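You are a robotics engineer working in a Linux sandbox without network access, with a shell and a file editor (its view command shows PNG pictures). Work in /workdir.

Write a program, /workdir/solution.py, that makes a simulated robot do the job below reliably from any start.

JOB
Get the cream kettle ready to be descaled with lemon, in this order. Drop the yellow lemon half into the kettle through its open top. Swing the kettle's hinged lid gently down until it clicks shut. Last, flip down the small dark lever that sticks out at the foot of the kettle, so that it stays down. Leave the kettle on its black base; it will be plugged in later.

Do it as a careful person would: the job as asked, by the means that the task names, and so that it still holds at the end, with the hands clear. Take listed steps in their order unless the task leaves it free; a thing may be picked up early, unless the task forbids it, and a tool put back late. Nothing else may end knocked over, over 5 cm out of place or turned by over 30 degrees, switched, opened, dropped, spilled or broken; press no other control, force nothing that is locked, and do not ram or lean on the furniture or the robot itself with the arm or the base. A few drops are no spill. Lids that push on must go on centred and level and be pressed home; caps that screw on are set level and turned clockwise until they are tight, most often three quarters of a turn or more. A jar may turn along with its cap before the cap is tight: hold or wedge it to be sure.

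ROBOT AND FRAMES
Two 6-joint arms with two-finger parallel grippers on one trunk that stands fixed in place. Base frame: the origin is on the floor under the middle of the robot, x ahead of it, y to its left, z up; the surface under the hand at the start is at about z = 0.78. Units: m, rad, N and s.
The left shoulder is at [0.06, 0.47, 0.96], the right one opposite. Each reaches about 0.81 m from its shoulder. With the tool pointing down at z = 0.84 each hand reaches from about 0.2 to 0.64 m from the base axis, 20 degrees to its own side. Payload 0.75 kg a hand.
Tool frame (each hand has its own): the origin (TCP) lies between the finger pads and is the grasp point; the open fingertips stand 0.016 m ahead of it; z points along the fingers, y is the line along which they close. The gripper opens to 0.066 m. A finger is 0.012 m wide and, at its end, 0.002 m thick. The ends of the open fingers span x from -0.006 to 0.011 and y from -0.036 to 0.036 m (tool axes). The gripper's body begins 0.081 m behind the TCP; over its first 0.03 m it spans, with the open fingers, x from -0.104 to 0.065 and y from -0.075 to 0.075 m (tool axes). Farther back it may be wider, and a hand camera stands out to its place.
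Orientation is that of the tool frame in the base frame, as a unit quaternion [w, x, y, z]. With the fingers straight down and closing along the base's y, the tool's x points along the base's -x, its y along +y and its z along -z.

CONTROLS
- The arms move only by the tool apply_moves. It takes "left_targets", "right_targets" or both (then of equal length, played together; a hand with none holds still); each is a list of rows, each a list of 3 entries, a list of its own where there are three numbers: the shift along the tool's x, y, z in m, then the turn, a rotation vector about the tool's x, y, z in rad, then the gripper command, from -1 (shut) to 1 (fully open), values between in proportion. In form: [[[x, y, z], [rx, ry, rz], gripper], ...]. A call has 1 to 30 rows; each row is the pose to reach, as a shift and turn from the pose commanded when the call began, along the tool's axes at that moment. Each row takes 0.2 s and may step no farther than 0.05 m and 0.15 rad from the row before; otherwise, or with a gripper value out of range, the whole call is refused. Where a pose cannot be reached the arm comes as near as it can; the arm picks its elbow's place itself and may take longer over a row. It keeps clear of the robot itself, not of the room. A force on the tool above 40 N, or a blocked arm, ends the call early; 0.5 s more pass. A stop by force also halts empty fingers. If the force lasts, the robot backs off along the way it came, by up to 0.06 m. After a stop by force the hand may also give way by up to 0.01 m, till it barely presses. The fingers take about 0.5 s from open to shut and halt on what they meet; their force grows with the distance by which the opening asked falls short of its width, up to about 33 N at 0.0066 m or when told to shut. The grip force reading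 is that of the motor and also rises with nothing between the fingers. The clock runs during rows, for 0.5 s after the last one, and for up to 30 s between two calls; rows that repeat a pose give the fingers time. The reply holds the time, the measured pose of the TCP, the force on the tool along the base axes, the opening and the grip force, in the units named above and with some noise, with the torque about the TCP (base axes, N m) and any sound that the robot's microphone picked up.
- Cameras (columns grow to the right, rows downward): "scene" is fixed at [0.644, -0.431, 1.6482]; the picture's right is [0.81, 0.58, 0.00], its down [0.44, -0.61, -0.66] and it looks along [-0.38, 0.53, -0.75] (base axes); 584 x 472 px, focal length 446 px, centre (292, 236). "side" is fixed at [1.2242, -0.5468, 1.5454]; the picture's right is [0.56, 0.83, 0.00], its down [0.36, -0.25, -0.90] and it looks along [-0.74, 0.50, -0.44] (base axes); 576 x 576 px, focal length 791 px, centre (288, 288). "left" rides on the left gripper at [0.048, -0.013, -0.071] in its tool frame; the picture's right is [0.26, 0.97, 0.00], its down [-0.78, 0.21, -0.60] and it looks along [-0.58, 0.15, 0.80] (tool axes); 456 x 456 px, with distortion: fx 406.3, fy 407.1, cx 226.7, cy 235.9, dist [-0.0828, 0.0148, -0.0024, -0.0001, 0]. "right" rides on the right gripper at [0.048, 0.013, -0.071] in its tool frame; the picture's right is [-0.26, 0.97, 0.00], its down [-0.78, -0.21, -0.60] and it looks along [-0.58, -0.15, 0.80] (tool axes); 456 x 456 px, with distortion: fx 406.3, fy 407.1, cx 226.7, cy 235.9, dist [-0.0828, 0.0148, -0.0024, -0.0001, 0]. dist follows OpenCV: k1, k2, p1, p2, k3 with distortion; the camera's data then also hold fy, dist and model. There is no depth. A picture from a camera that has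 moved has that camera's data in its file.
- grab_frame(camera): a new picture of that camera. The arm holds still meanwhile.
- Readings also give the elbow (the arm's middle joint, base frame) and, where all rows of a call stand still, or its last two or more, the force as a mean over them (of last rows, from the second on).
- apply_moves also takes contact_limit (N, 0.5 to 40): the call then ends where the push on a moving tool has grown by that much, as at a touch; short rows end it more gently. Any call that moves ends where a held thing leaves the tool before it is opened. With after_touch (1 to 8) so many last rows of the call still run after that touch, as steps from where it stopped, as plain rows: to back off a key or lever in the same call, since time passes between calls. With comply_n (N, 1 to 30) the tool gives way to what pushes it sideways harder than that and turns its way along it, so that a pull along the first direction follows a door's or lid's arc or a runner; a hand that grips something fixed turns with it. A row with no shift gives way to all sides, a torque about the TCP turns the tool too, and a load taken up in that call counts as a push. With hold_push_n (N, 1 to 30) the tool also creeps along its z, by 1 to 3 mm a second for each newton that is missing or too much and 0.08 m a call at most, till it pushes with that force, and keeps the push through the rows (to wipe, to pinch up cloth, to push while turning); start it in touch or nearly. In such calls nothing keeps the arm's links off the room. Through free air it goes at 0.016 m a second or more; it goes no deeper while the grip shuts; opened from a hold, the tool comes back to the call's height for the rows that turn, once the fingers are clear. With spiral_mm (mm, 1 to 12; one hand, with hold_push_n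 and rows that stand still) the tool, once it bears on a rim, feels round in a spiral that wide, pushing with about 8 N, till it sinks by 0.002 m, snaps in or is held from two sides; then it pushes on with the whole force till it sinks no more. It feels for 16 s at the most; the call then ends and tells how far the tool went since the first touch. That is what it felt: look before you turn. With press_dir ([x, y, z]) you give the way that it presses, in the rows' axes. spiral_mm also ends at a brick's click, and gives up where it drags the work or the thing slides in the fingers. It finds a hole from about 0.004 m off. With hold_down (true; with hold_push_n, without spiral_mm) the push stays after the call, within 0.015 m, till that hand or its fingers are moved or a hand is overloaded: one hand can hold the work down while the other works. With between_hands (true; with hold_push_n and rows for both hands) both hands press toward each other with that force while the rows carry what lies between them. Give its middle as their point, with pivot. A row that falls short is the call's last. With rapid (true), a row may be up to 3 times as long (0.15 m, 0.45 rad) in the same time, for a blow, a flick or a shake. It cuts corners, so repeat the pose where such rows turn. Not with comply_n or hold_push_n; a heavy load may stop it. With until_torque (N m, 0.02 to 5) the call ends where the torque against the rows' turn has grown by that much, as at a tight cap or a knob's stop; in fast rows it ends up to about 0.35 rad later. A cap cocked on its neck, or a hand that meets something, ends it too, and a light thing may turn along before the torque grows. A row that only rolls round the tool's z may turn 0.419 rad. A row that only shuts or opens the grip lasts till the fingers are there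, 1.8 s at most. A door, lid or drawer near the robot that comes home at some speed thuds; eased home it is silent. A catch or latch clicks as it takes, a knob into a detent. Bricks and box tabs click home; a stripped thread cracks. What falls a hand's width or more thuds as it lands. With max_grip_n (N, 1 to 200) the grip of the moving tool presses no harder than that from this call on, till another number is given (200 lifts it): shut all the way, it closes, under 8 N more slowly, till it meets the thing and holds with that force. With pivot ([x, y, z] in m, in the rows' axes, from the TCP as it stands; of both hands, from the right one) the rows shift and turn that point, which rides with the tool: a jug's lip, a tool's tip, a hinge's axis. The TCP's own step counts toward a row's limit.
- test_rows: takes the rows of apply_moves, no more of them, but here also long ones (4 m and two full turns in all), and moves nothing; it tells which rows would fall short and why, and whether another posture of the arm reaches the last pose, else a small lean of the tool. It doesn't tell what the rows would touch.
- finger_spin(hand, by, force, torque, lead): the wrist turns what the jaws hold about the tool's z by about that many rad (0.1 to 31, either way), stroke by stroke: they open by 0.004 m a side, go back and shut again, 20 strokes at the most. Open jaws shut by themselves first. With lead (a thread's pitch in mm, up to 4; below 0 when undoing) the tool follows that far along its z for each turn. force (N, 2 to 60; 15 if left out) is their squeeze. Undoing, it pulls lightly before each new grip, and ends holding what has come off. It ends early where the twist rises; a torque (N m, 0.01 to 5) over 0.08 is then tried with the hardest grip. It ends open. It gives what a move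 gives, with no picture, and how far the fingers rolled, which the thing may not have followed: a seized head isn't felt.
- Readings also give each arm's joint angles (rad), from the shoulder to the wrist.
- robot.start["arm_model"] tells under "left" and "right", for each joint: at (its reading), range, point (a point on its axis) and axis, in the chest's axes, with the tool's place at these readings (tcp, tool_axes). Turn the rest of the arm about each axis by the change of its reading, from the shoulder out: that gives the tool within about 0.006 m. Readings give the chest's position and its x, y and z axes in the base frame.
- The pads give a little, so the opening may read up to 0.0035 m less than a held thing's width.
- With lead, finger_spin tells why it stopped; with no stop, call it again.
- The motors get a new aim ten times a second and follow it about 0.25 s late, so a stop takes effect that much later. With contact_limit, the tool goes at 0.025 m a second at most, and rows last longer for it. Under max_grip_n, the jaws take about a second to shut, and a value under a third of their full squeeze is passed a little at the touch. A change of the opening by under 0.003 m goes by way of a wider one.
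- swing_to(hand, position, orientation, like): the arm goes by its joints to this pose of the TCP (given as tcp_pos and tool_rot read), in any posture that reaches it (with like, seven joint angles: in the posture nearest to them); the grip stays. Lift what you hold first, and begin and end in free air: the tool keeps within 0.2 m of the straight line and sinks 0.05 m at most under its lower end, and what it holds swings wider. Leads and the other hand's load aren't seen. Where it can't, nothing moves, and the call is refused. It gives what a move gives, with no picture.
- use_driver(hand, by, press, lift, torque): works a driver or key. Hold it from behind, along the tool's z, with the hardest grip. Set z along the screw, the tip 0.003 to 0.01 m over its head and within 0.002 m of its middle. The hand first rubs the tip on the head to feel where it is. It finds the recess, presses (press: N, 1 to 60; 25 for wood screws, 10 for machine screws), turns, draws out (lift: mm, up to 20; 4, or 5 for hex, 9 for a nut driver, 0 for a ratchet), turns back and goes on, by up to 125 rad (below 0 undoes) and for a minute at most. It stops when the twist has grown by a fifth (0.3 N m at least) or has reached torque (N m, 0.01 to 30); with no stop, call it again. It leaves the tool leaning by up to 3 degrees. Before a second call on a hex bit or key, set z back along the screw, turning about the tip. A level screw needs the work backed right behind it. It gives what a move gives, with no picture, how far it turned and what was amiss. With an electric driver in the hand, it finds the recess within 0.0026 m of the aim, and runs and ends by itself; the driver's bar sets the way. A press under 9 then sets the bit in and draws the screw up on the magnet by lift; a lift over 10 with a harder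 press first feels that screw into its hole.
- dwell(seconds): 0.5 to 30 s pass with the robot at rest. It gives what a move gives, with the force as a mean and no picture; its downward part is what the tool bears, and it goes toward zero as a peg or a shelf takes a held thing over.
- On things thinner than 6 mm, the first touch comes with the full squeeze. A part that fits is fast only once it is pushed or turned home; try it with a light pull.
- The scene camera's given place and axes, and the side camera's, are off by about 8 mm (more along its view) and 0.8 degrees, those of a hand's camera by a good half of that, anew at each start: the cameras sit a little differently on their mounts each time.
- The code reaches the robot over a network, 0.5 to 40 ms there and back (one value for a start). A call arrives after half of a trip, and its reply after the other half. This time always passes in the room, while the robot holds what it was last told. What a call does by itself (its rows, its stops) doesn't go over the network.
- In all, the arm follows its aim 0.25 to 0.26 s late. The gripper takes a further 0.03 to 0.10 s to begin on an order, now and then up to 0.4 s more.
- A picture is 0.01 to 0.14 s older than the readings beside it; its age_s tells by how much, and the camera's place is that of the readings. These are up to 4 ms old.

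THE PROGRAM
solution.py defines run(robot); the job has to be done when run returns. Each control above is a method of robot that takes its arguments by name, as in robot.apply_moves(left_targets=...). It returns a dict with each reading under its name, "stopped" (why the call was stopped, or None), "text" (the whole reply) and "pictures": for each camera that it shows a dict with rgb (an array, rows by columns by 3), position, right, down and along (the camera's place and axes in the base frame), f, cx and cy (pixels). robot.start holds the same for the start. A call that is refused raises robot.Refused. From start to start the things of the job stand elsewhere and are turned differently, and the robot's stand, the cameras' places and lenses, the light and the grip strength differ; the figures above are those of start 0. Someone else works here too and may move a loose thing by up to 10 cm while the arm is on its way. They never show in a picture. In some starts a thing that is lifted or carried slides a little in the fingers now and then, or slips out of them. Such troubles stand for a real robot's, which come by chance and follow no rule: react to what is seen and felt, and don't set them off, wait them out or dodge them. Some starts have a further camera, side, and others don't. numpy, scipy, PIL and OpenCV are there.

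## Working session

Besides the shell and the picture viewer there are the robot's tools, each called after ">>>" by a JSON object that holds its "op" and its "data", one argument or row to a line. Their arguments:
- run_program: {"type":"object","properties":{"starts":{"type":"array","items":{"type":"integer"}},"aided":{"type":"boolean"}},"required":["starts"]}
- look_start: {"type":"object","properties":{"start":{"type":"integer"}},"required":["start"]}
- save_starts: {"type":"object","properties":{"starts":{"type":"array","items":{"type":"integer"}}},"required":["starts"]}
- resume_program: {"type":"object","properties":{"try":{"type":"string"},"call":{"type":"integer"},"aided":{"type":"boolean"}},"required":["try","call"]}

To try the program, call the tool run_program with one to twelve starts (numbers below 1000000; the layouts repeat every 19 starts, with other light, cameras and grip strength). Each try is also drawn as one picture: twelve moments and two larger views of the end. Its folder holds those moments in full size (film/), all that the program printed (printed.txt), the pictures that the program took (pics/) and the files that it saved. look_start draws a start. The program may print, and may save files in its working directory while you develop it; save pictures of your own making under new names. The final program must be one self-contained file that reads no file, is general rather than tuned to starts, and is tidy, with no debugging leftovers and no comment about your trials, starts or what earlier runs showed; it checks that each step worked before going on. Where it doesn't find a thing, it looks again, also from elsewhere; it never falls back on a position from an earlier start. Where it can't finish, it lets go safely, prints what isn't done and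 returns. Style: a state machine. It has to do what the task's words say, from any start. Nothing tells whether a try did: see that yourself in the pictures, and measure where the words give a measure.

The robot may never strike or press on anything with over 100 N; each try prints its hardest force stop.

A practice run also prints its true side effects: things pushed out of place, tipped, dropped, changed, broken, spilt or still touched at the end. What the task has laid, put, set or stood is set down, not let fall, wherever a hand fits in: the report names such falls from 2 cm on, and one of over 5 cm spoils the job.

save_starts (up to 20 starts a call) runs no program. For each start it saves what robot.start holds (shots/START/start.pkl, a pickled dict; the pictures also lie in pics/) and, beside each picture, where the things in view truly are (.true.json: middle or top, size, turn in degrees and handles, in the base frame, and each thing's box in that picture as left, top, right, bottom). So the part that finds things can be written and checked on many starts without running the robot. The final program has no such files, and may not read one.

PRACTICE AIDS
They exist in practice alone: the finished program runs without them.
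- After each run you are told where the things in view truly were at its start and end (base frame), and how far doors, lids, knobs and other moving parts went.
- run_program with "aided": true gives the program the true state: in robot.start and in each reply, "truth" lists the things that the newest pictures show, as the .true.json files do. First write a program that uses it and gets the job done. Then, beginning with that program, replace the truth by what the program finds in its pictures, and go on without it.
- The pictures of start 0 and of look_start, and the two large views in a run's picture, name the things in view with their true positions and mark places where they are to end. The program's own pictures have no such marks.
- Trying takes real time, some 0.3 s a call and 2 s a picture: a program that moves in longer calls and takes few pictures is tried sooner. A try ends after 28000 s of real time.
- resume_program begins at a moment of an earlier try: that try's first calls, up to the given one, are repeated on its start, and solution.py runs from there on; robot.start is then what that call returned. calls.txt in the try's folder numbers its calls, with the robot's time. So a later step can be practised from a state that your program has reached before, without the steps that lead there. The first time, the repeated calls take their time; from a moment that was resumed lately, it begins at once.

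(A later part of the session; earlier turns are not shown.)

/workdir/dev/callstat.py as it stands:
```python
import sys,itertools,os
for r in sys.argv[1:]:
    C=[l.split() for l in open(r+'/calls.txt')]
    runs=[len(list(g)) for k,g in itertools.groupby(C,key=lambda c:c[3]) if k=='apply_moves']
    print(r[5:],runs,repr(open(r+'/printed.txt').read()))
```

>>> {"op": "run_program", "data": {
  "starts": [400,401,402,403,404,405,406,407,408,409,410,411]
}}

```text
start 400: the program ran to its end; ended at 160 s after 99 calls; force stops 0; side effects: none; picture: runs/023_start400/film.png
truly, at the start (base frame, m): lemon half middle [0.459, 0.249, 0.797], turned -152.0 degrees; kettle middle [0.47, -0.081, 0.894], turned -90.0 degrees; kettle lid middle [0.471, -0.103, 1.052], turned to 81.8 degrees (shut 0.0, open 82.0); kettle switch middle [0.373, -0.106, 0.818], turned to 0.0 degrees (shut 0.0, open 14.0); kettle base middle [0.47, -0.05, 0.791], turned -90.0 degrees
truly, at the end (base frame, m): lemon half middle [0.484, -0.085, 0.827], turned 155.0 degrees; kettle middle [0.467, -0.079, 0.894], turned -92.0 degrees; kettle lid middle [0.469, -0.051, 0.995], turned to -0.0 degrees (shut 0.0, open 82.0); kettle switch middle [0.371, -0.099, 0.809], turned to 14.0 degrees (shut 0.0, open 14.0); kettle base plug middle [0.438, -0.38, 0.801], turned -90.0 degrees; kettle base cord middle [0.451, -0.251, 0.788]
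truly, parts that move: kettle lid turns from 0 (shut) to 82 (open) degrees: 81.8 at the start, 0 to 81.8 on the way, -0 at the end; kettle switch turns from 0 (shut) to 14 (open) degrees: 0 at the start, 0 to 14 on the way, 14 at the end

start 401: the program ran to its end; ended at 158 s after 99 calls; force stops 0; side effects: none; picture: runs/023_start401/film.png
truly, at the start (base frame, m): lemon half middle [0.466, 0.121, 0.797], turned 78.0 degrees; kettle middle [0.52, -0.081, 0.894], turned -90.0 degrees; kettle lid middle [0.521, -0.103, 1.052], turned to 81.8 degrees (shut 0.0, open 82.0); kettle switch middle [0.423, -0.106, 0.818], turned to 0.0 degrees (shut 0.0, open 14.0); kettle base cord middle [0.501, -0.251, 0.789]
truly, at the end (base frame, m): lemon half middle [0.535, -0.066, 0.827], turned 113.0 degrees; kettle middle [0.519, -0.08, 0.894], turned -92.0 degrees; kettle lid middle [0.52, -0.052, 0.995], turned to -0.0 degrees (shut 0.0, open 82.0); kettle switch middle [0.423, -0.101, 0.809], turned to 14.0 degrees (shut 0.0, open 14.0); kettle base plug middle [0.488, -0.38, 0.801], turned -90.0 degrees; kettle base cord middle [0.501, -0.251, 0.789]
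truly, parts that move: kettle lid turns from 0 (shut) to 82 (open) degrees: 81.8 at the start, -0 to 82 on the way, -0 at the end; kettle switch turns from 0 (shut) to 14 (open) degrees: 0 at the start, 0 to 14 on the way, 14 at the end; right table drawer slides from 0 (shut) to 320 (open) mm: 0 at the start, 0 to 0 on the way, 0 at the end

start 402: the program ran to its end; ended at 154 s after 99 calls; force stops 0; side effects: none; picture: runs/023_start402/film.png
truly, at the start (base frame, m): lemon half middle [0.416, 0.099, 0.797], turned 156.0 degrees; kettle middle [0.47, -0.081, 0.894], turned -90.0 degrees; kettle lid middle [0.471, -0.103, 1.052], turned to 81.8 degrees (shut 0.0, open 82.0); kettle switch middle [0.373, -0.106, 0.818], turned to 0.0 degrees (shut 0.0, open 14.0); kettle base cord middle [0.451, -0.251, 0.789]; kettle base plug middle [0.438, -0.38, 0.801], turned -90.0 degrees
truly, at the end (base frame, m): lemon half middle [0.487, -0.093, 0.827], turned 119.0 degrees; kettle middle [0.468, -0.079, 0.894], turned -92.0 degrees; kettle lid middle [0.47, -0.051, 0.995], turned to -0.0 degrees (shut 0.0, open 82.0); kettle switch middle [0.372, -0.099, 0.809], turned to 14.0 degrees (shut 0.0, open 14.0); kettle base plug middle [0.438, -0.38, 0.801], turned -90.0 degrees; kettle base cord middle [0.451, -0.251, 0.789]
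truly, parts that move: kettle lid turns from 0 (shut) to 82 (open) degrees: 81.8 at the start, -0 to 82 on the way, -0 at the end; kettle switch turns from 0 (shut) to 14 (open) degrees: 0 at the start, 0 to 14 on the way, 14 at the end; right table drawer slides from 0 (shut) to 320 (open) mm: 0 at the start, 0 to 0 on the way, 0 at the end

start 403: the program ran to its end; ended at 157 s after 98 calls; force stops 0; side effects: none; picture: runs/023_start403/film.png
truly, at the start (base frame, m): lemon half middle [0.501, 0.202, 0.797], turned -87.0 degrees; kettle middle [0.52, -0.081, 0.894], turned -90.0 degrees; kettle lid middle [0.521, -0.103, 1.052], turned to 81.8 degrees (shut 0.0, open 82.0); kettle switch middle [0.423, -0.106, 0.818], turned to 0.0 degrees (shut 0.0, open 14.0); kettle base cord middle [0.501, -0.251, 0.789]
truly, at the end (base frame, m): lemon half middle [0.541, -0.089, 0.827], turned -96.0 degrees; kettle middle [0.518, -0.078, 0.894], turned -93.0 degrees; kettle lid middle [0.52, -0.05, 0.995], turned to -0.0 degrees (shut 0.0, open 82.0); kettle switch middle [0.421, -0.097, 0.809], turned to 14.0 degrees (shut 0.0, open 14.0); kettle base plug middle [0.488, -0.38, 0.801], turned -90.0 degrees
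truly, parts that move: kettle lid turns from 0 (shut) to 82 (open) degrees: 81.8 at the start, -0 to 81.8 on the way, -0 at the end; kettle switch turns from 0 (shut) to 14 (open) degrees: 0 at the start, 0 to 14 on the way, 14 at the end; right table drawer slides from 0 (shut) to 320 (open) mm: 0 at the start, 0 to 0 on the way, 0 at the end

start 404: the program ran to its end; ended at 168 s after 103 calls; force stops 0; side effects: none; picture: runs/023_start404/film.png
truly, at the start (base frame, m): lemon half middle [0.494, 0.145, 0.797], turned -164.0 degrees; kettle middle [0.52, -0.031, 0.894], turned -90.0 degrees; kettle lid middle [0.521, -0.053, 1.052], turned to 81.8 degrees (shut 0.0, open 82.0); kettle switch middle [0.423, -0.056, 0.818], turned to 0.0 degrees (shut 0.0, open 14.0); kettle base plug middle [0.488, -0.33, 0.801], turned -90.0 degrees
truly, at the end (base frame, m): lemon half middle [0.537, -0.026, 0.827], turned -170.0 degrees; kettle middle [0.519, -0.03, 0.894], turned -91.0 degrees; kettle lid middle [0.52, -0.002, 0.995], turned to -0.0 degrees (shut 0.0, open 82.0); kettle switch middle [0.423, -0.052, 0.809], turned to 14.0 degrees (shut 0.0, open 14.0); kettle base plug middle [0.488, -0.33, 0.801], turned -90.0 degrees
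truly, parts that move: kettle lid turns from 0 (shut) to 82 (open) degrees: 81.8 at the start, -0 to 82 on the way, -0 at the end; kettle switch turns from 0 (shut) to 14 (open) degrees: 0 at the start, 0 to 14 on the way, 14 at the end

start 405: the program ran to its end; ended at 194 s after 121 calls; force stops 0; side effects: none; picture: runs/023_start405/film.png
truly, at the start (base frame, m): lemon half middle [0.397, 0.236, 0.797], turned -108.0 degrees; kettle middle [0.42, -0.082, 0.894], turned -90.0 degrees; kettle lid middle [0.421, -0.103, 1.052], turned to 81.8 degrees (shut 0.0, open 82.0); kettle switch middle [0.323, -0.106, 0.818], turned to 0.0 degrees (shut 0.0, open 14.0); kettle base middle [0.42, -0.05, 0.791], turned -90.0 degrees; kettle base cord middle [0.401, -0.251, 0.789]
truly, at the end (base frame, m): lemon half middle [0.429, -0.064, 0.827], turned -121.0 degrees; kettle middle [0.419, -0.079, 0.894], turned -92.0 degrees; kettle lid middle [0.42, -0.051, 0.995], turned to -0.0 degrees (shut 0.0, open 82.0); kettle switch middle [0.323, -0.099, 0.809], turned to 14.0 degrees (shut 0.0, open 14.0); kettle base plug middle [0.388, -0.38, 0.801], turned -90.0 degrees; kettle base cord middle [0.401, -0.251, 0.789]; black grape middle [0.56, 0.491, 0.791], turned 67.0 degrees; black grape middle [0.565, 0.464, 0.79], turned -174.0 degrees; black grape middle [0.574, 0.44, 0.791], turned -83.0 degrees
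truly, parts that move: kettle lid turns from 0 (shut) to 82 (open) degrees: 81.8 at the start, -0 to 81.8 on the way, -0 at the end; kettle switch turns from 0 (shut) to 14 (open) degrees: 0 at the start, 0 to 14 on the way, 14 at the end
CARRY_LEMON: the left arm stopped: stopped in row 7 (left hand): the held thing left the tool; the commanded pose is now the measured one

start 406: the program ran to its end; ended at 182 s after 117 calls; force stops 0; side effects: none; picture: runs/023_start406/film.png
truly, at the start (base frame, m): lemon half middle [0.526, 0.193, 0.797], turned -11.0 degrees; kettle middle [0.52, -0.081, 0.894], turned -90.0 degrees; kettle lid middle [0.521, -0.103, 1.052], turned to 81.8 degrees (shut 0.0, open 82.0); kettle switch middle [0.423, -0.106, 0.818], turned to 0.0 degrees (shut 0.0, open 14.0); kettle base cord middle [0.501, -0.251, 0.789]
truly, at the end (base frame, m): lemon half middle [0.541, -0.055, 0.826], turned -142.0 degrees; kettle middle [0.514, -0.078, 0.894], turned -93.0 degrees; kettle lid middle [0.516, -0.05, 0.995], turned to -0.0 degrees (shut 0.0, open 82.0); kettle switch middle [0.417, -0.097, 0.809], turned to 14.0 degrees (shut 0.0, open 14.0); kettle base plug middle [0.488, -0.38, 0.801], turned -90.0 degrees
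truly, parts that move: kettle lid turns from 0 (shut) to 82 (open) degrees: 81.8 at the start, 0 to 81.9 on the way, -0 at the end; kettle switch turns from 0 (shut) to 14 (open) degrees: 0 at the start, 0 to 14 on the way, 14 at the end; right table drawer slides from 0 (shut) to 320 (open) mm: 0 at the start, 0 to 0 on the way, 0 at the end
CARRY_LEMON: the left arm stopped: stopped in row 12 (left hand): the held thing left the tool; the commanded pose is now the measured one

start 407: the program ran to its end; ended at 159 s after 99 calls; force stops 0; side effects: none; picture: runs/023_start407/film.png
truly, at the start (base frame, m): lemon half middle [0.437, 0.156, 0.797], turned 130.0 degrees; kettle middle [0.52, -0.131, 0.894], turned -90.0 degrees; kettle lid middle [0.521, -0.153, 1.052], turned to 81.8 degrees (shut 0.0, open 82.0); kettle switch middle [0.423, -0.156, 0.818], turned to 0.0 degrees (shut 0.0, open 14.0)
truly, at the end (base frame, m): lemon half middle [0.549, -0.137, 0.827], turned 126.0 degrees; kettle middle [0.519, -0.131, 0.894], turned -91.0 degrees; kettle lid middle [0.521, -0.103, 0.995], turned to -0.0 degrees (shut 0.0, open 82.0); kettle switch middle [0.423, -0.152, 0.809], turned to 14.0 degrees (shut 0.0, open 14.0); kettle base plug middle [0.488, -0.43, 0.801], turned -90.0 degrees; kettle base cord middle [0.501, -0.301, 0.789]
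truly, parts that move: kettle lid turns from 0 (shut) to 82 (open) degrees: 81.8 at the start, -0 to 82 on the way, -0 at the end; kettle switch turns from 0 (shut) to 14 (open) degrees: 0 at the start, 0 to 14 on the way, 14 at the end

start 408: the program ran to its end; ended at 156 s after 99 calls; force stops 0; side effects: none; picture: runs/023_start408/film.png
truly, at the start (base frame, m): lemon half middle [0.451, 0.089, 0.797], turned 53.0 degrees; kettle middle [0.47, -0.082, 0.894], turned -90.0 degrees; kettle lid middle [0.471, -0.103, 1.052], turned to 81.8 degrees (shut 0.0, open 82.0); kettle switch middle [0.373, -0.106, 0.818], turned to 0.0 degrees (shut 0.0, open 14.0); kettle base cord middle [0.451, -0.251, 0.789]; kettle base plug middle [0.438, -0.38, 0.801], turned -90.0 degrees
truly, at the end (base frame, m): lemon half middle [0.489, -0.086, 0.827], turned 30.0 degrees; kettle middle [0.468, -0.076, 0.894], turned -90.0 degrees; kettle lid middle [0.469, -0.048, 0.995], turned to -0.0 degrees (shut 0.0, open 82.0); kettle switch middle [0.373, -0.1, 0.809], turned to 14.0 degrees (shut 0.0, open 14.0); kettle base plug middle [0.438, -0.38, 0.801], turned -90.0 degrees; kettle base cord middle [0.451, -0.251, 0.789]
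truly, parts that move: kettle lid turns from 0 (shut) to 82 (open) degrees: 81.8 at the start, -0 to 82 on the way, -0 at the end; kettle switch turns from 0 (shut) to 14 (open) degrees: 0 at the start, 0 to 14 on the way, 14 at the end; right table drawer slides from 0 (shut) to 320 (open) mm: 0 at the start, 0 to 0 on the way, 0 at the end; left table drawer slides from 0 (shut) to 320 (open) mm: 0 at the start, 0 to 0 on the way, 0 at the end

start 409: the program ran to its end; ended at 171 s after 106 calls; force stops 0; side effects: none; picture: runs/023_start409/film.png
truly, at the start (base frame, m): lemon half middle [0.469, 0.21, 0.797], turned -79.0 degrees; kettle middle [0.52, -0.032, 0.894], turned -90.0 degrees; kettle lid middle [0.521, -0.053, 1.052], turned to 81.8 degrees (shut 0.0, open 82.0); kettle switch middle [0.423, -0.056, 0.818], turned to 0.0 degrees (shut 0.0, open 14.0)
truly, at the end (base frame, m): lemon half middle [0.549, -0.036, 0.827], turned -86.0 degrees; kettle middle [0.519, -0.031, 0.894], turned -90.0 degrees; kettle lid middle [0.52, -0.003, 0.995], turned to -0.0 degrees (shut 0.0, open 82.0); kettle switch middle [0.424, -0.054, 0.809], turned to 14.0 degrees (shut 0.0, open 14.0); kettle base plug middle [0.488, -0.33, 0.801], turned -90.0 degrees
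truly, parts that move: kettle lid turns from 0 (shut) to 82 (open) degrees: 81.8 at the start, -0 to 82 on the way, -0 at the end; kettle switch turns from 0 (shut) to 14 (open) degrees: 0 at the start, 0 to 14 on the way, 14 at the end; right table drawer slides from 0 (shut) to 320 (open) mm: 0 at the start, 0 to 0 on the way, 0 at the end

start 410: the program ran to its end; ended at 156 s after 98 calls; force stops 0; side effects: none; picture: runs/023_start410/film.png
truly, at the start (base frame, m): lemon half middle [0.407, 0.1, 0.797], turned 135.0 degrees; kettle middle [0.47, -0.081, 0.894], turned -90.0 degrees; kettle lid middle [0.471, -0.103, 1.052], turned to 81.8 degrees (shut 0.0, open 82.0); kettle switch middle [0.373, -0.106, 0.818], turned to 0.0 degrees (shut 0.0, open 14.0); kettle base cord middle [0.451, -0.251, 0.789]; kettle base plug middle [0.438, -0.38, 0.801], turned -90.0 degrees; kettle base middle [0.47, -0.05, 0.791], turned -90.0 degrees
truly, at the end (base frame, m): lemon half middle [0.489, -0.08, 0.827], turned 130.0 degrees; kettle middle [0.468, -0.078, 0.894], turned -93.0 degrees; kettle lid middle [0.47, -0.05, 0.995], turned to -0.0 degrees (shut 0.0, open 82.0); kettle switch middle [0.371, -0.097, 0.809], turned to 14.0 degrees (shut 0.0, open 14.0); kettle base plug middle [0.438, -0.38, 0.801], turned -90.0 degrees; kettle base cord middle [0.451, -0.251, 0.789]
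truly, parts that move: kettle lid turns from 0 (shut) to 82 (open) degrees: 81.8 at the start, -0 to 81.9 on the way, -0 at the end; kettle switch turns from 0 (shut) to 14 (open) degrees: 0 at the start, 0 to 14 on the way, 14 at the end; right table drawer slides from 0 (shut) to 320 (open) mm: 0 at the start, 0 to 0 on the way, 0 at the end

start 411: the program ran to its end; ended at 243 s after 151 calls; force stops 0; side effects: none; picture: runs/023_start411/film.png
truly, at the start (base frame, m): lemon half middle [0.388, 0.199, 0.797], turned -44.0 degrees; kettle middle [0.47, -0.031, 0.894], turned -90.0 degrees; kettle lid middle [0.471, -0.053, 1.052], turned to 81.8 degrees (shut 0.0, open 82.0); kettle switch middle [0.373, -0.056, 0.818], turned to 0.0 degrees (shut 0.0, open 14.0); kettle base plug middle [0.438, -0.33, 0.801], turned -90.0 degrees; kettle base middle [0.47, 0.0, 0.791], turned -90.0 degrees
truly, at the end (base frame, m): lemon half middle [0.49, -0.019, 0.827], turned -36.0 degrees; kettle middle [0.477, -0.029, 0.894], turned -87.0 degrees; kettle lid middle [0.476, -0.001, 0.995], turned to -0.0 degrees (shut 0.0, open 82.0); kettle switch middle [0.383, -0.058, 0.809], turned to 14.0 degrees (shut 0.0, open 14.0); kettle base plug middle [0.438, -0.33, 0.801], turned -90.0 degrees; kettle base cord middle [0.451, -0.201, 0.788]
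truly, parts that move: kettle lid turns from 0 (shut) to 82 (open) degrees: 81.8 at the start, -0 to 81.8 on the way, -0 at the end; kettle switch turns from 0 (shut) to 14 (open) degrees: 0 at the start, 0 to 14 on the way, 14 at the end; left table drawer slides from 0 (shut) to 320 (open) mm: 0 at the start, 0 to 0 on the way, 0 at the end; right table drawer slides from 0 (shut) to 320 (open) mm: 0 at the start, 0 to 0 on the way, 0 at the end
```

```bash
cd /workdir; python dev/callstat.py runs/023_*; echo; sed -n 1,70p runs/023_start405/calls.txt | cut -c1-200
```

```text
023_start400 [2, 1, 1, 1, 1, 1, 1, 12, 2, 2, 1, 1, 1, 1, 1, 1, 3, 27, 1, 1, 11, 1] ''
023_start401 [2, 1, 1, 1, 1, 1, 1, 11, 2, 2, 1, 1, 1, 1, 1, 1, 3, 27, 1, 1, 12, 1] ''
023_start402 [2, 1, 1, 1, 1, 1, 1, 11, 2, 2, 1, 1, 1, 1, 1, 1, 4, 26, 1, 1, 12, 1] ''
023_start403 [2, 1, 1, 1, 1, 1, 1, 11, 2, 2, 1, 1, 1, 1, 1, 1, 3, 27, 1, 1, 11, 1] ''
023_start404 [2, 1, 1, 1, 1, 1, 1, 11, 2, 2, 1, 1, 1, 1, 1, 1, 1, 1, 4, 27, 1, 1, 11, 1] ''
023_start405 [2, 1, 1, 1, 1, 1, 1, 12, 1, 1, 1, 11, 2, 2, 1, 1, 1, 1, 1, 1, 1, 1, 3, 27, 1, 1, 10, 1] 'CARRY_LEMON: the left arm stopped: stopped in row 7 (left hand): the held thing left the tool; the commanded pose is now the measured one\n'
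023_start406 [2, 1, 1, 1, 1, 1, 1, 12, 1, 1, 1, 11, 2, 2, 1, 1, 1, 1, 1, 1, 3, 26, 1, 1, 11, 1] 'CARRY_LEMON: the left arm stopped: stopped in row 12 (left hand): the held thing left the tool; the commanded pose is now the measured one\n'
023_start407 [2, 1, 1, 1, 1, 1, 1, 11, 2, 2, 1, 1, 1, 1, 1, 1, 3, 26, 1, 1, 13, 1] ''
023_start408 [2, 1, 1, 1, 1, 1, 1, 11, 2, 2, 1, 1, 1, 1, 1, 1, 3, 28, 1, 1, 11, 1] ''
023_start409 [2, 1, 1, 1, 1, 1, 1, 2, 1, 1, 11, 2, 2, 1, 1, 1, 1, 1, 1, 5, 27, 1, 1, 10, 1] ''
023_start410 [2, 1, 1, 1, 1, 1, 1, 11, 2, 2, 1, 1, 1, 1, 1, 1, 4, 27, 1, 1, 10, 1] ''
023_start411 [2, 1, 1, 1, 1, 1, 1, 1, 2, 1, 1, 11, 2, 2, 1, 1, 1, 1, 1, 1, 3, 8, 1, 3, 11, 1, 4, 8, 1, 4, 23, 1, 1, 9, 1] ''

1 0.2 s grab_frame
2 0.2 s grab_frame
3 12.5 s grab_frame
4 12.6 s grab_frame
5 15.6 s apply_moves
6 18.5 s apply_moves
7 18.6 s grab_frame
8 20.1 s apply_moves
9 20.1 s grab_frame
10 21.7 s apply_moves
11 21.7 s grab_frame
12 23.1 s apply_moves
13 23.1 s grab_frame
14 29.5 s apply_moves
15 29.5 s grab_frame
16 34.7 s apply_moves
17 34.7 s grab_frame
18 36.5 s apply_moves
19 36.5 s grab_frame
20 37.7 s apply_moves
21 38.9 s apply_moves
22 40.2 s apply_moves
23 41.5 s apply_moves
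24 42.5 s apply_moves
25 44.2 s apply_moves
26 45.5 s apply_moves
27 47.5 s apply_moves
28 49.0 s apply_moves
29 50.6 s apply_moves
30 52.1 s apply_moves
31 53.2 s apply_moves
32 53.3 s grab_frame
33 53.3 s grab_frame
34 55.7 s apply_moves
35 55.7 s grab_frame
36 60.4 s apply_moves
37 60.5 s grab_frame
38 62.3 s apply_moves
39 62.3 s grab_frame
40 63.5 s apply_moves
41 64.6 s apply_moves
42 66.0 s apply_moves
43 67.3 s apply_moves
44 68.3 s apply_moves
45 70.0 s apply_moves
46 71.3 s apply_moves
47 75.1 s apply_moves
48 76.6 s apply_moves
49 78.9 s apply_moves
50 79.9 s apply_moves
51 79.9 s grab_frame
52 81.3 s apply_moves
53 82.6 s apply_moves
54 82.7 s grab_frame
55 90.4 s apply_moves
56 91.7 s apply_moves
57 91.7 s grab_frame
58 93.3 s apply_moves
59 93.3 s grab_frame
60 94.9 s apply_moves
61 94.9 s grab_frame
62 96.3 s apply_moves
63 96.3 s grab_frame
64 100.4 s apply_moves
65 100.4 s grab_frame
66 103.6 s apply_moves
67 103.6 s grab_frame
68 108.5 s apply_moves
69 108.5 s grab_frame
70 113.1 s apply_moves
```

View /workdir/runs/023_start405/film.png

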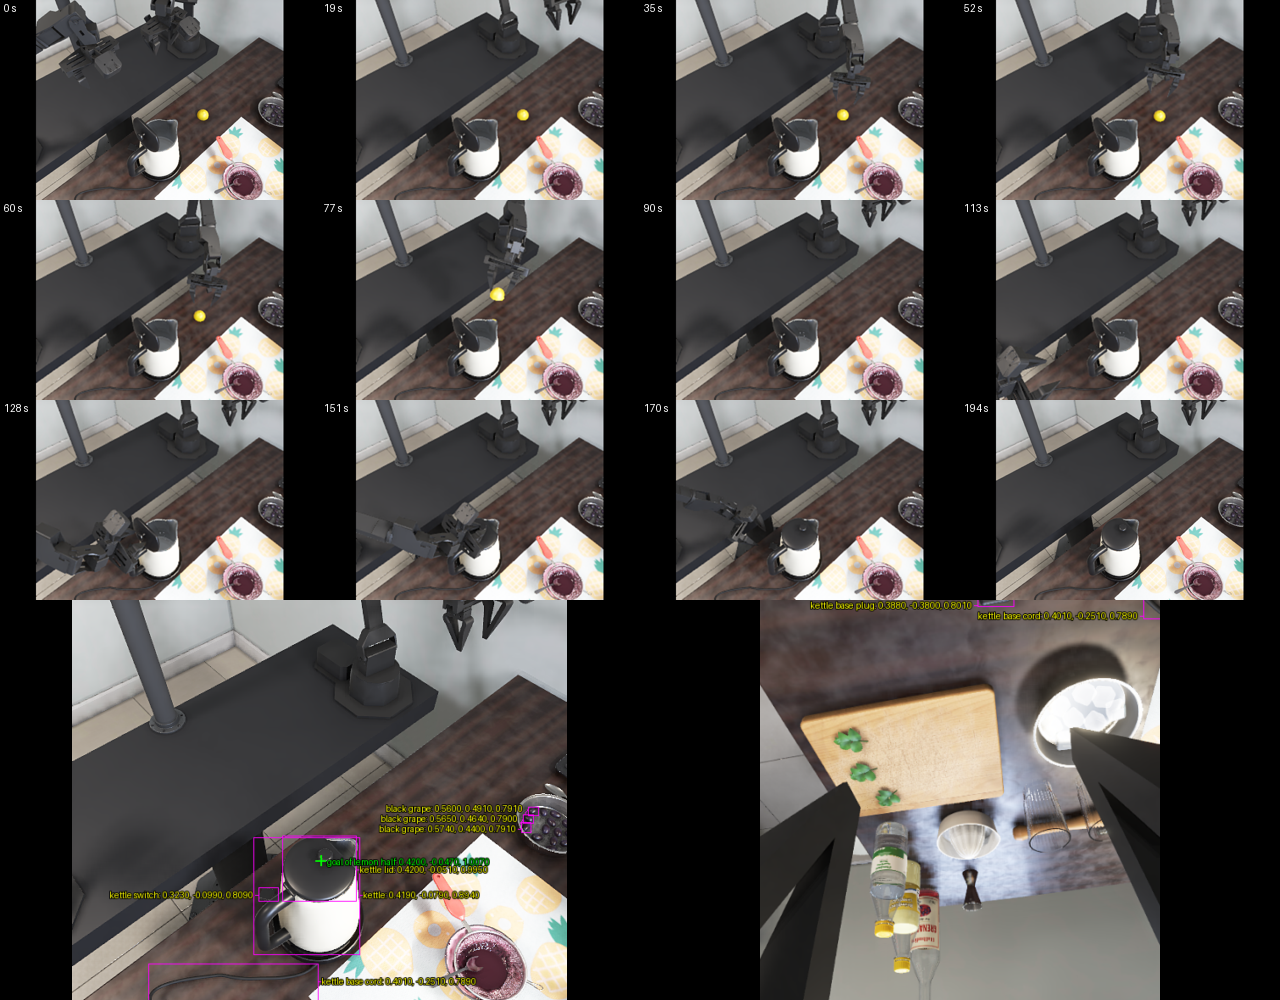

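View /workdir/runs/023_start406/film.png

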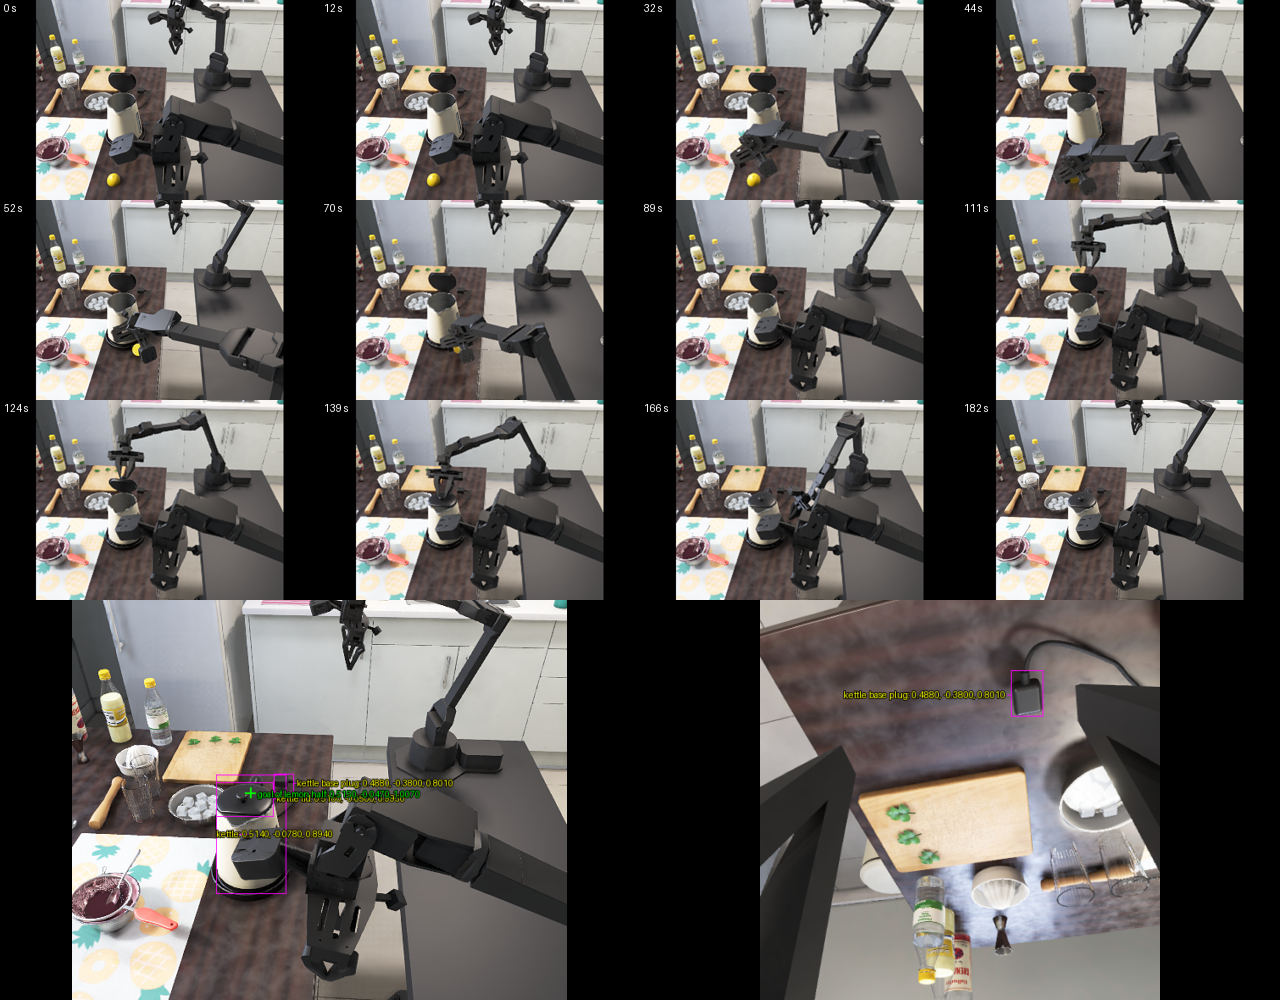

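View /workdir/runs/023_start411/film.png

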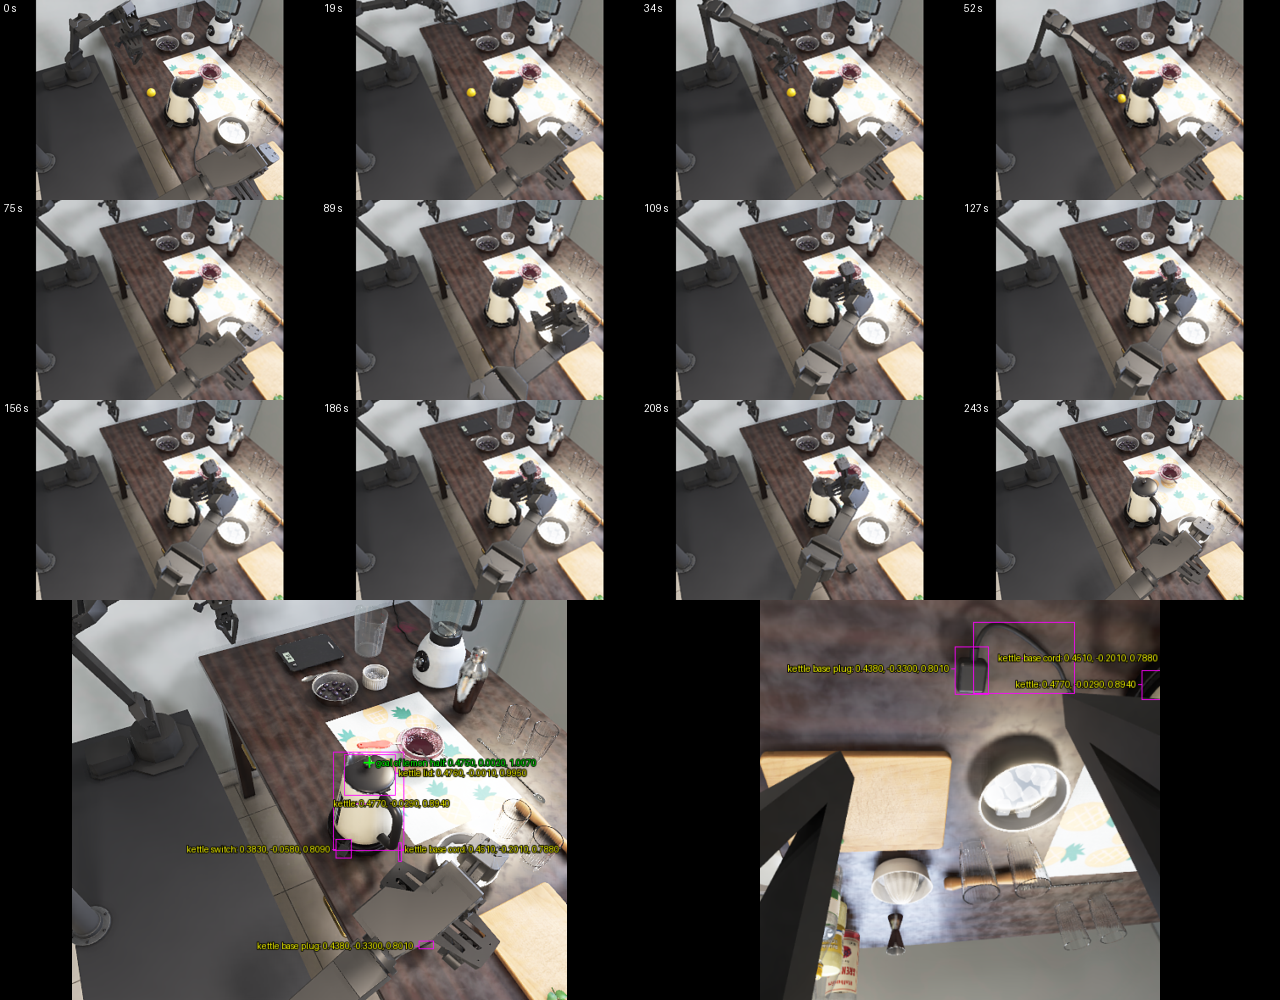

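```bash
cd /workdir; sed -n 55,151p runs/023_start411/calls.txt | cut -c1-200 | paste - - - ; ls runs/023_start411 runs/023_start411/film runs/023_start411/pics | head -120; echo; sed -n 50,99p runs/023_start400/calls.txt | paste - - -
```

```text
55 89.1 s apply_moves	56 89.2 s grab_frame	57 94.1 s apply_moves
58 94.1 s grab_frame	59 97.4 s apply_moves	60 98.7 s apply_moves
61 100.1 s apply_moves	62 100.1 s grab_frame	63 103.0 s apply_moves
64 104.1 s apply_moves	65 105.1 s apply_moves	66 108.0 s apply_moves
67 109.4 s apply_moves	68 110.9 s apply_moves	69 112.3 s apply_moves
70 113.8 s apply_moves	71 113.8 s grab_frame	72 118.5 s apply_moves
73 118.6 s grab_frame	74 121.6 s apply_moves	75 123.0 s apply_moves
76 124.3 s apply_moves	77 124.3 s grab_frame	78 127.1 s apply_moves
79 128.2 s apply_moves	80 129.2 s apply_moves	81 130.1 s apply_moves
82 131.1 s apply_moves	83 132.1 s apply_moves	84 135.1 s apply_moves
85 136.4 s apply_moves	86 138.0 s apply_moves	87 139.3 s apply_moves
88 140.9 s apply_moves	89 140.9 s grab_frame	90 145.8 s apply_moves
91 145.8 s grab_frame	92 149.0 s apply_moves	93 150.4 s apply_moves
94 151.7 s apply_moves	95 152.7 s apply_moves	96 152.7 s grab_frame
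97 155.7 s apply_moves	98 156.8 s apply_moves	99 157.8 s apply_moves
100 160.7 s apply_moves	101 162.1 s apply_moves	102 163.6 s apply_moves
103 164.9 s apply_moves	104 166.5 s apply_moves	105 166.6 s grab_frame
106 171.3 s apply_moves	107 171.4 s grab_frame	108 174.5 s apply_moves
109 175.9 s apply_moves	110 177.2 s apply_moves	111 178.2 s apply_moves
112 178.2 s grab_frame	113 181.1 s apply_moves	114 182.2 s apply_moves
115 183.2 s apply_moves	116 186.1 s apply_moves	117 187.3 s apply_moves
118 188.4 s apply_moves	119 189.6 s apply_moves	120 190.7 s apply_moves
121 191.9 s apply_moves	122 193.0 s apply_moves	123 194.2 s apply_moves
124 195.3 s apply_moves	125 196.9 s apply_moves	126 198.6 s apply_moves
127 199.8 s apply_moves	128 200.9 s apply_moves	129 201.9 s apply_moves
130 202.8 s apply_moves	131 203.8 s apply_moves	132 205.2 s apply_moves
133 206.7 s apply_moves	134 208.1 s apply_moves	135 210.4 s apply_moves
136 210.5 s grab_frame	137 215.8 s apply_moves	138 215.9 s grab_frame
139 220.0 s apply_moves	140 220.1 s grab_frame	141 227.1 s apply_moves
142 228.4 s apply_moves	143 229.6 s apply_moves	144 230.7 s apply_moves
145 231.8 s apply_moves	146 232.8 s apply_moves	147 234.1 s apply_moves
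148 235.7 s apply_moves	149 237.1 s apply_moves	150 237.1 s grab_frame
151 242.9 s apply_moves		
runs/023_start411:
calls.txt
film
film.png
pics
printed.txt
solution.py

runs/023_start411/film:
00_0s.png
01_19s.png
02_34s.png
03_52s.png
04_75s.png
05_89s.png
06_109s.png
07_127s.png
08_156s.png
09_186s.png
10_208s.png
11_243s.png

runs/023_start411/pics:
000_left.json
000_left.png
000_right.json
000_right.png
000_scene.json
000_scene.png
000_side.json
000_side.png
001_scene.json
001_scene.png
002_side.json
002_side.png
003_scene.json
003_scene.png
004_side.json
004_side.png
007_left.json
007_left.png
010_left.json
010_left.png
012_left.json
012_left.png
014_left.json
014_left.png
017_left.json
017_left.png
019_left.json
019_left.png
022_left.json
022_left.png
024_left.json
024_left.png
028_left.json
028_left.png
030_left.json
030_left.png
033_left.json
033_left.png
048_left.json
048_left.png
051_left.json
051_left.png
055_right.json
055_right.png
057_right.json
057_right.png
059_right.json
059_right.png
062_right.json
062_right.png
064_right.json
064_right.png
067_right.json
067_right.png
069_right.json
069_right.png
074_right.json
074_right.png
085_right.json
085_right.png
088_right.json
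088_right.png
092_right.json
092_right.png
106_right.json
106_right.png
109_right.json
109_right.png
114_right.json
114_right.png
125_right.json
125_right.png
127_right.json
127_right.png
133_right.json
133_right.png
160_right.json
160_right.png
162_right.json
162_right.png
165_right.json
165_right.png
176_right.json
176_right.png

50 85.2 s grab_frame	51 88.2 s apply_moves	52 89.5 s apply_moves
53 90.9 s apply_moves	54 90.9 s grab_frame	55 93.8 s apply_moves
56 94.9 s apply_moves	57 95.9 s apply_moves	58 98.6 s apply_moves
59 99.7 s apply_moves	60 100.9 s apply_moves	61 102.0 s apply_moves
62 103.1 s apply_moves	63 104.3 s apply_moves	64 105.4 s apply_moves
65 106.5 s apply_moves	66 107.7 s apply_moves	67 108.8 s apply_moves
68 109.9 s apply_moves	69 111.1 s apply_moves	70 112.2 s apply_moves
71 113.1 s apply_moves	72 114.1 s apply_moves	73 115.0 s apply_moves
74 115.9 s apply_moves	75 116.9 s apply_moves	76 117.8 s apply_moves
77 118.7 s apply_moves	78 120.1 s apply_moves	79 121.6 s apply_moves
80 122.9 s apply_moves	81 125.3 s apply_moves	82 125.3 s grab_frame
83 131.1 s apply_moves	84 131.1 s grab_frame	85 135.2 s apply_moves
86 135.2 s grab_frame	87 142.2 s apply_moves	88 143.5 s apply_moves
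89 144.7 s apply_moves	90 145.8 s apply_moves	91 146.9 s apply_moves
92 147.9 s apply_moves	93 148.8 s apply_moves	94 149.7 s apply_moves
95 151.1 s apply_moves	96 152.8 s apply_moves	97 154.1 s apply_moves
98 154.2 s grab_frame	99 160.0 s apply_moves	
```

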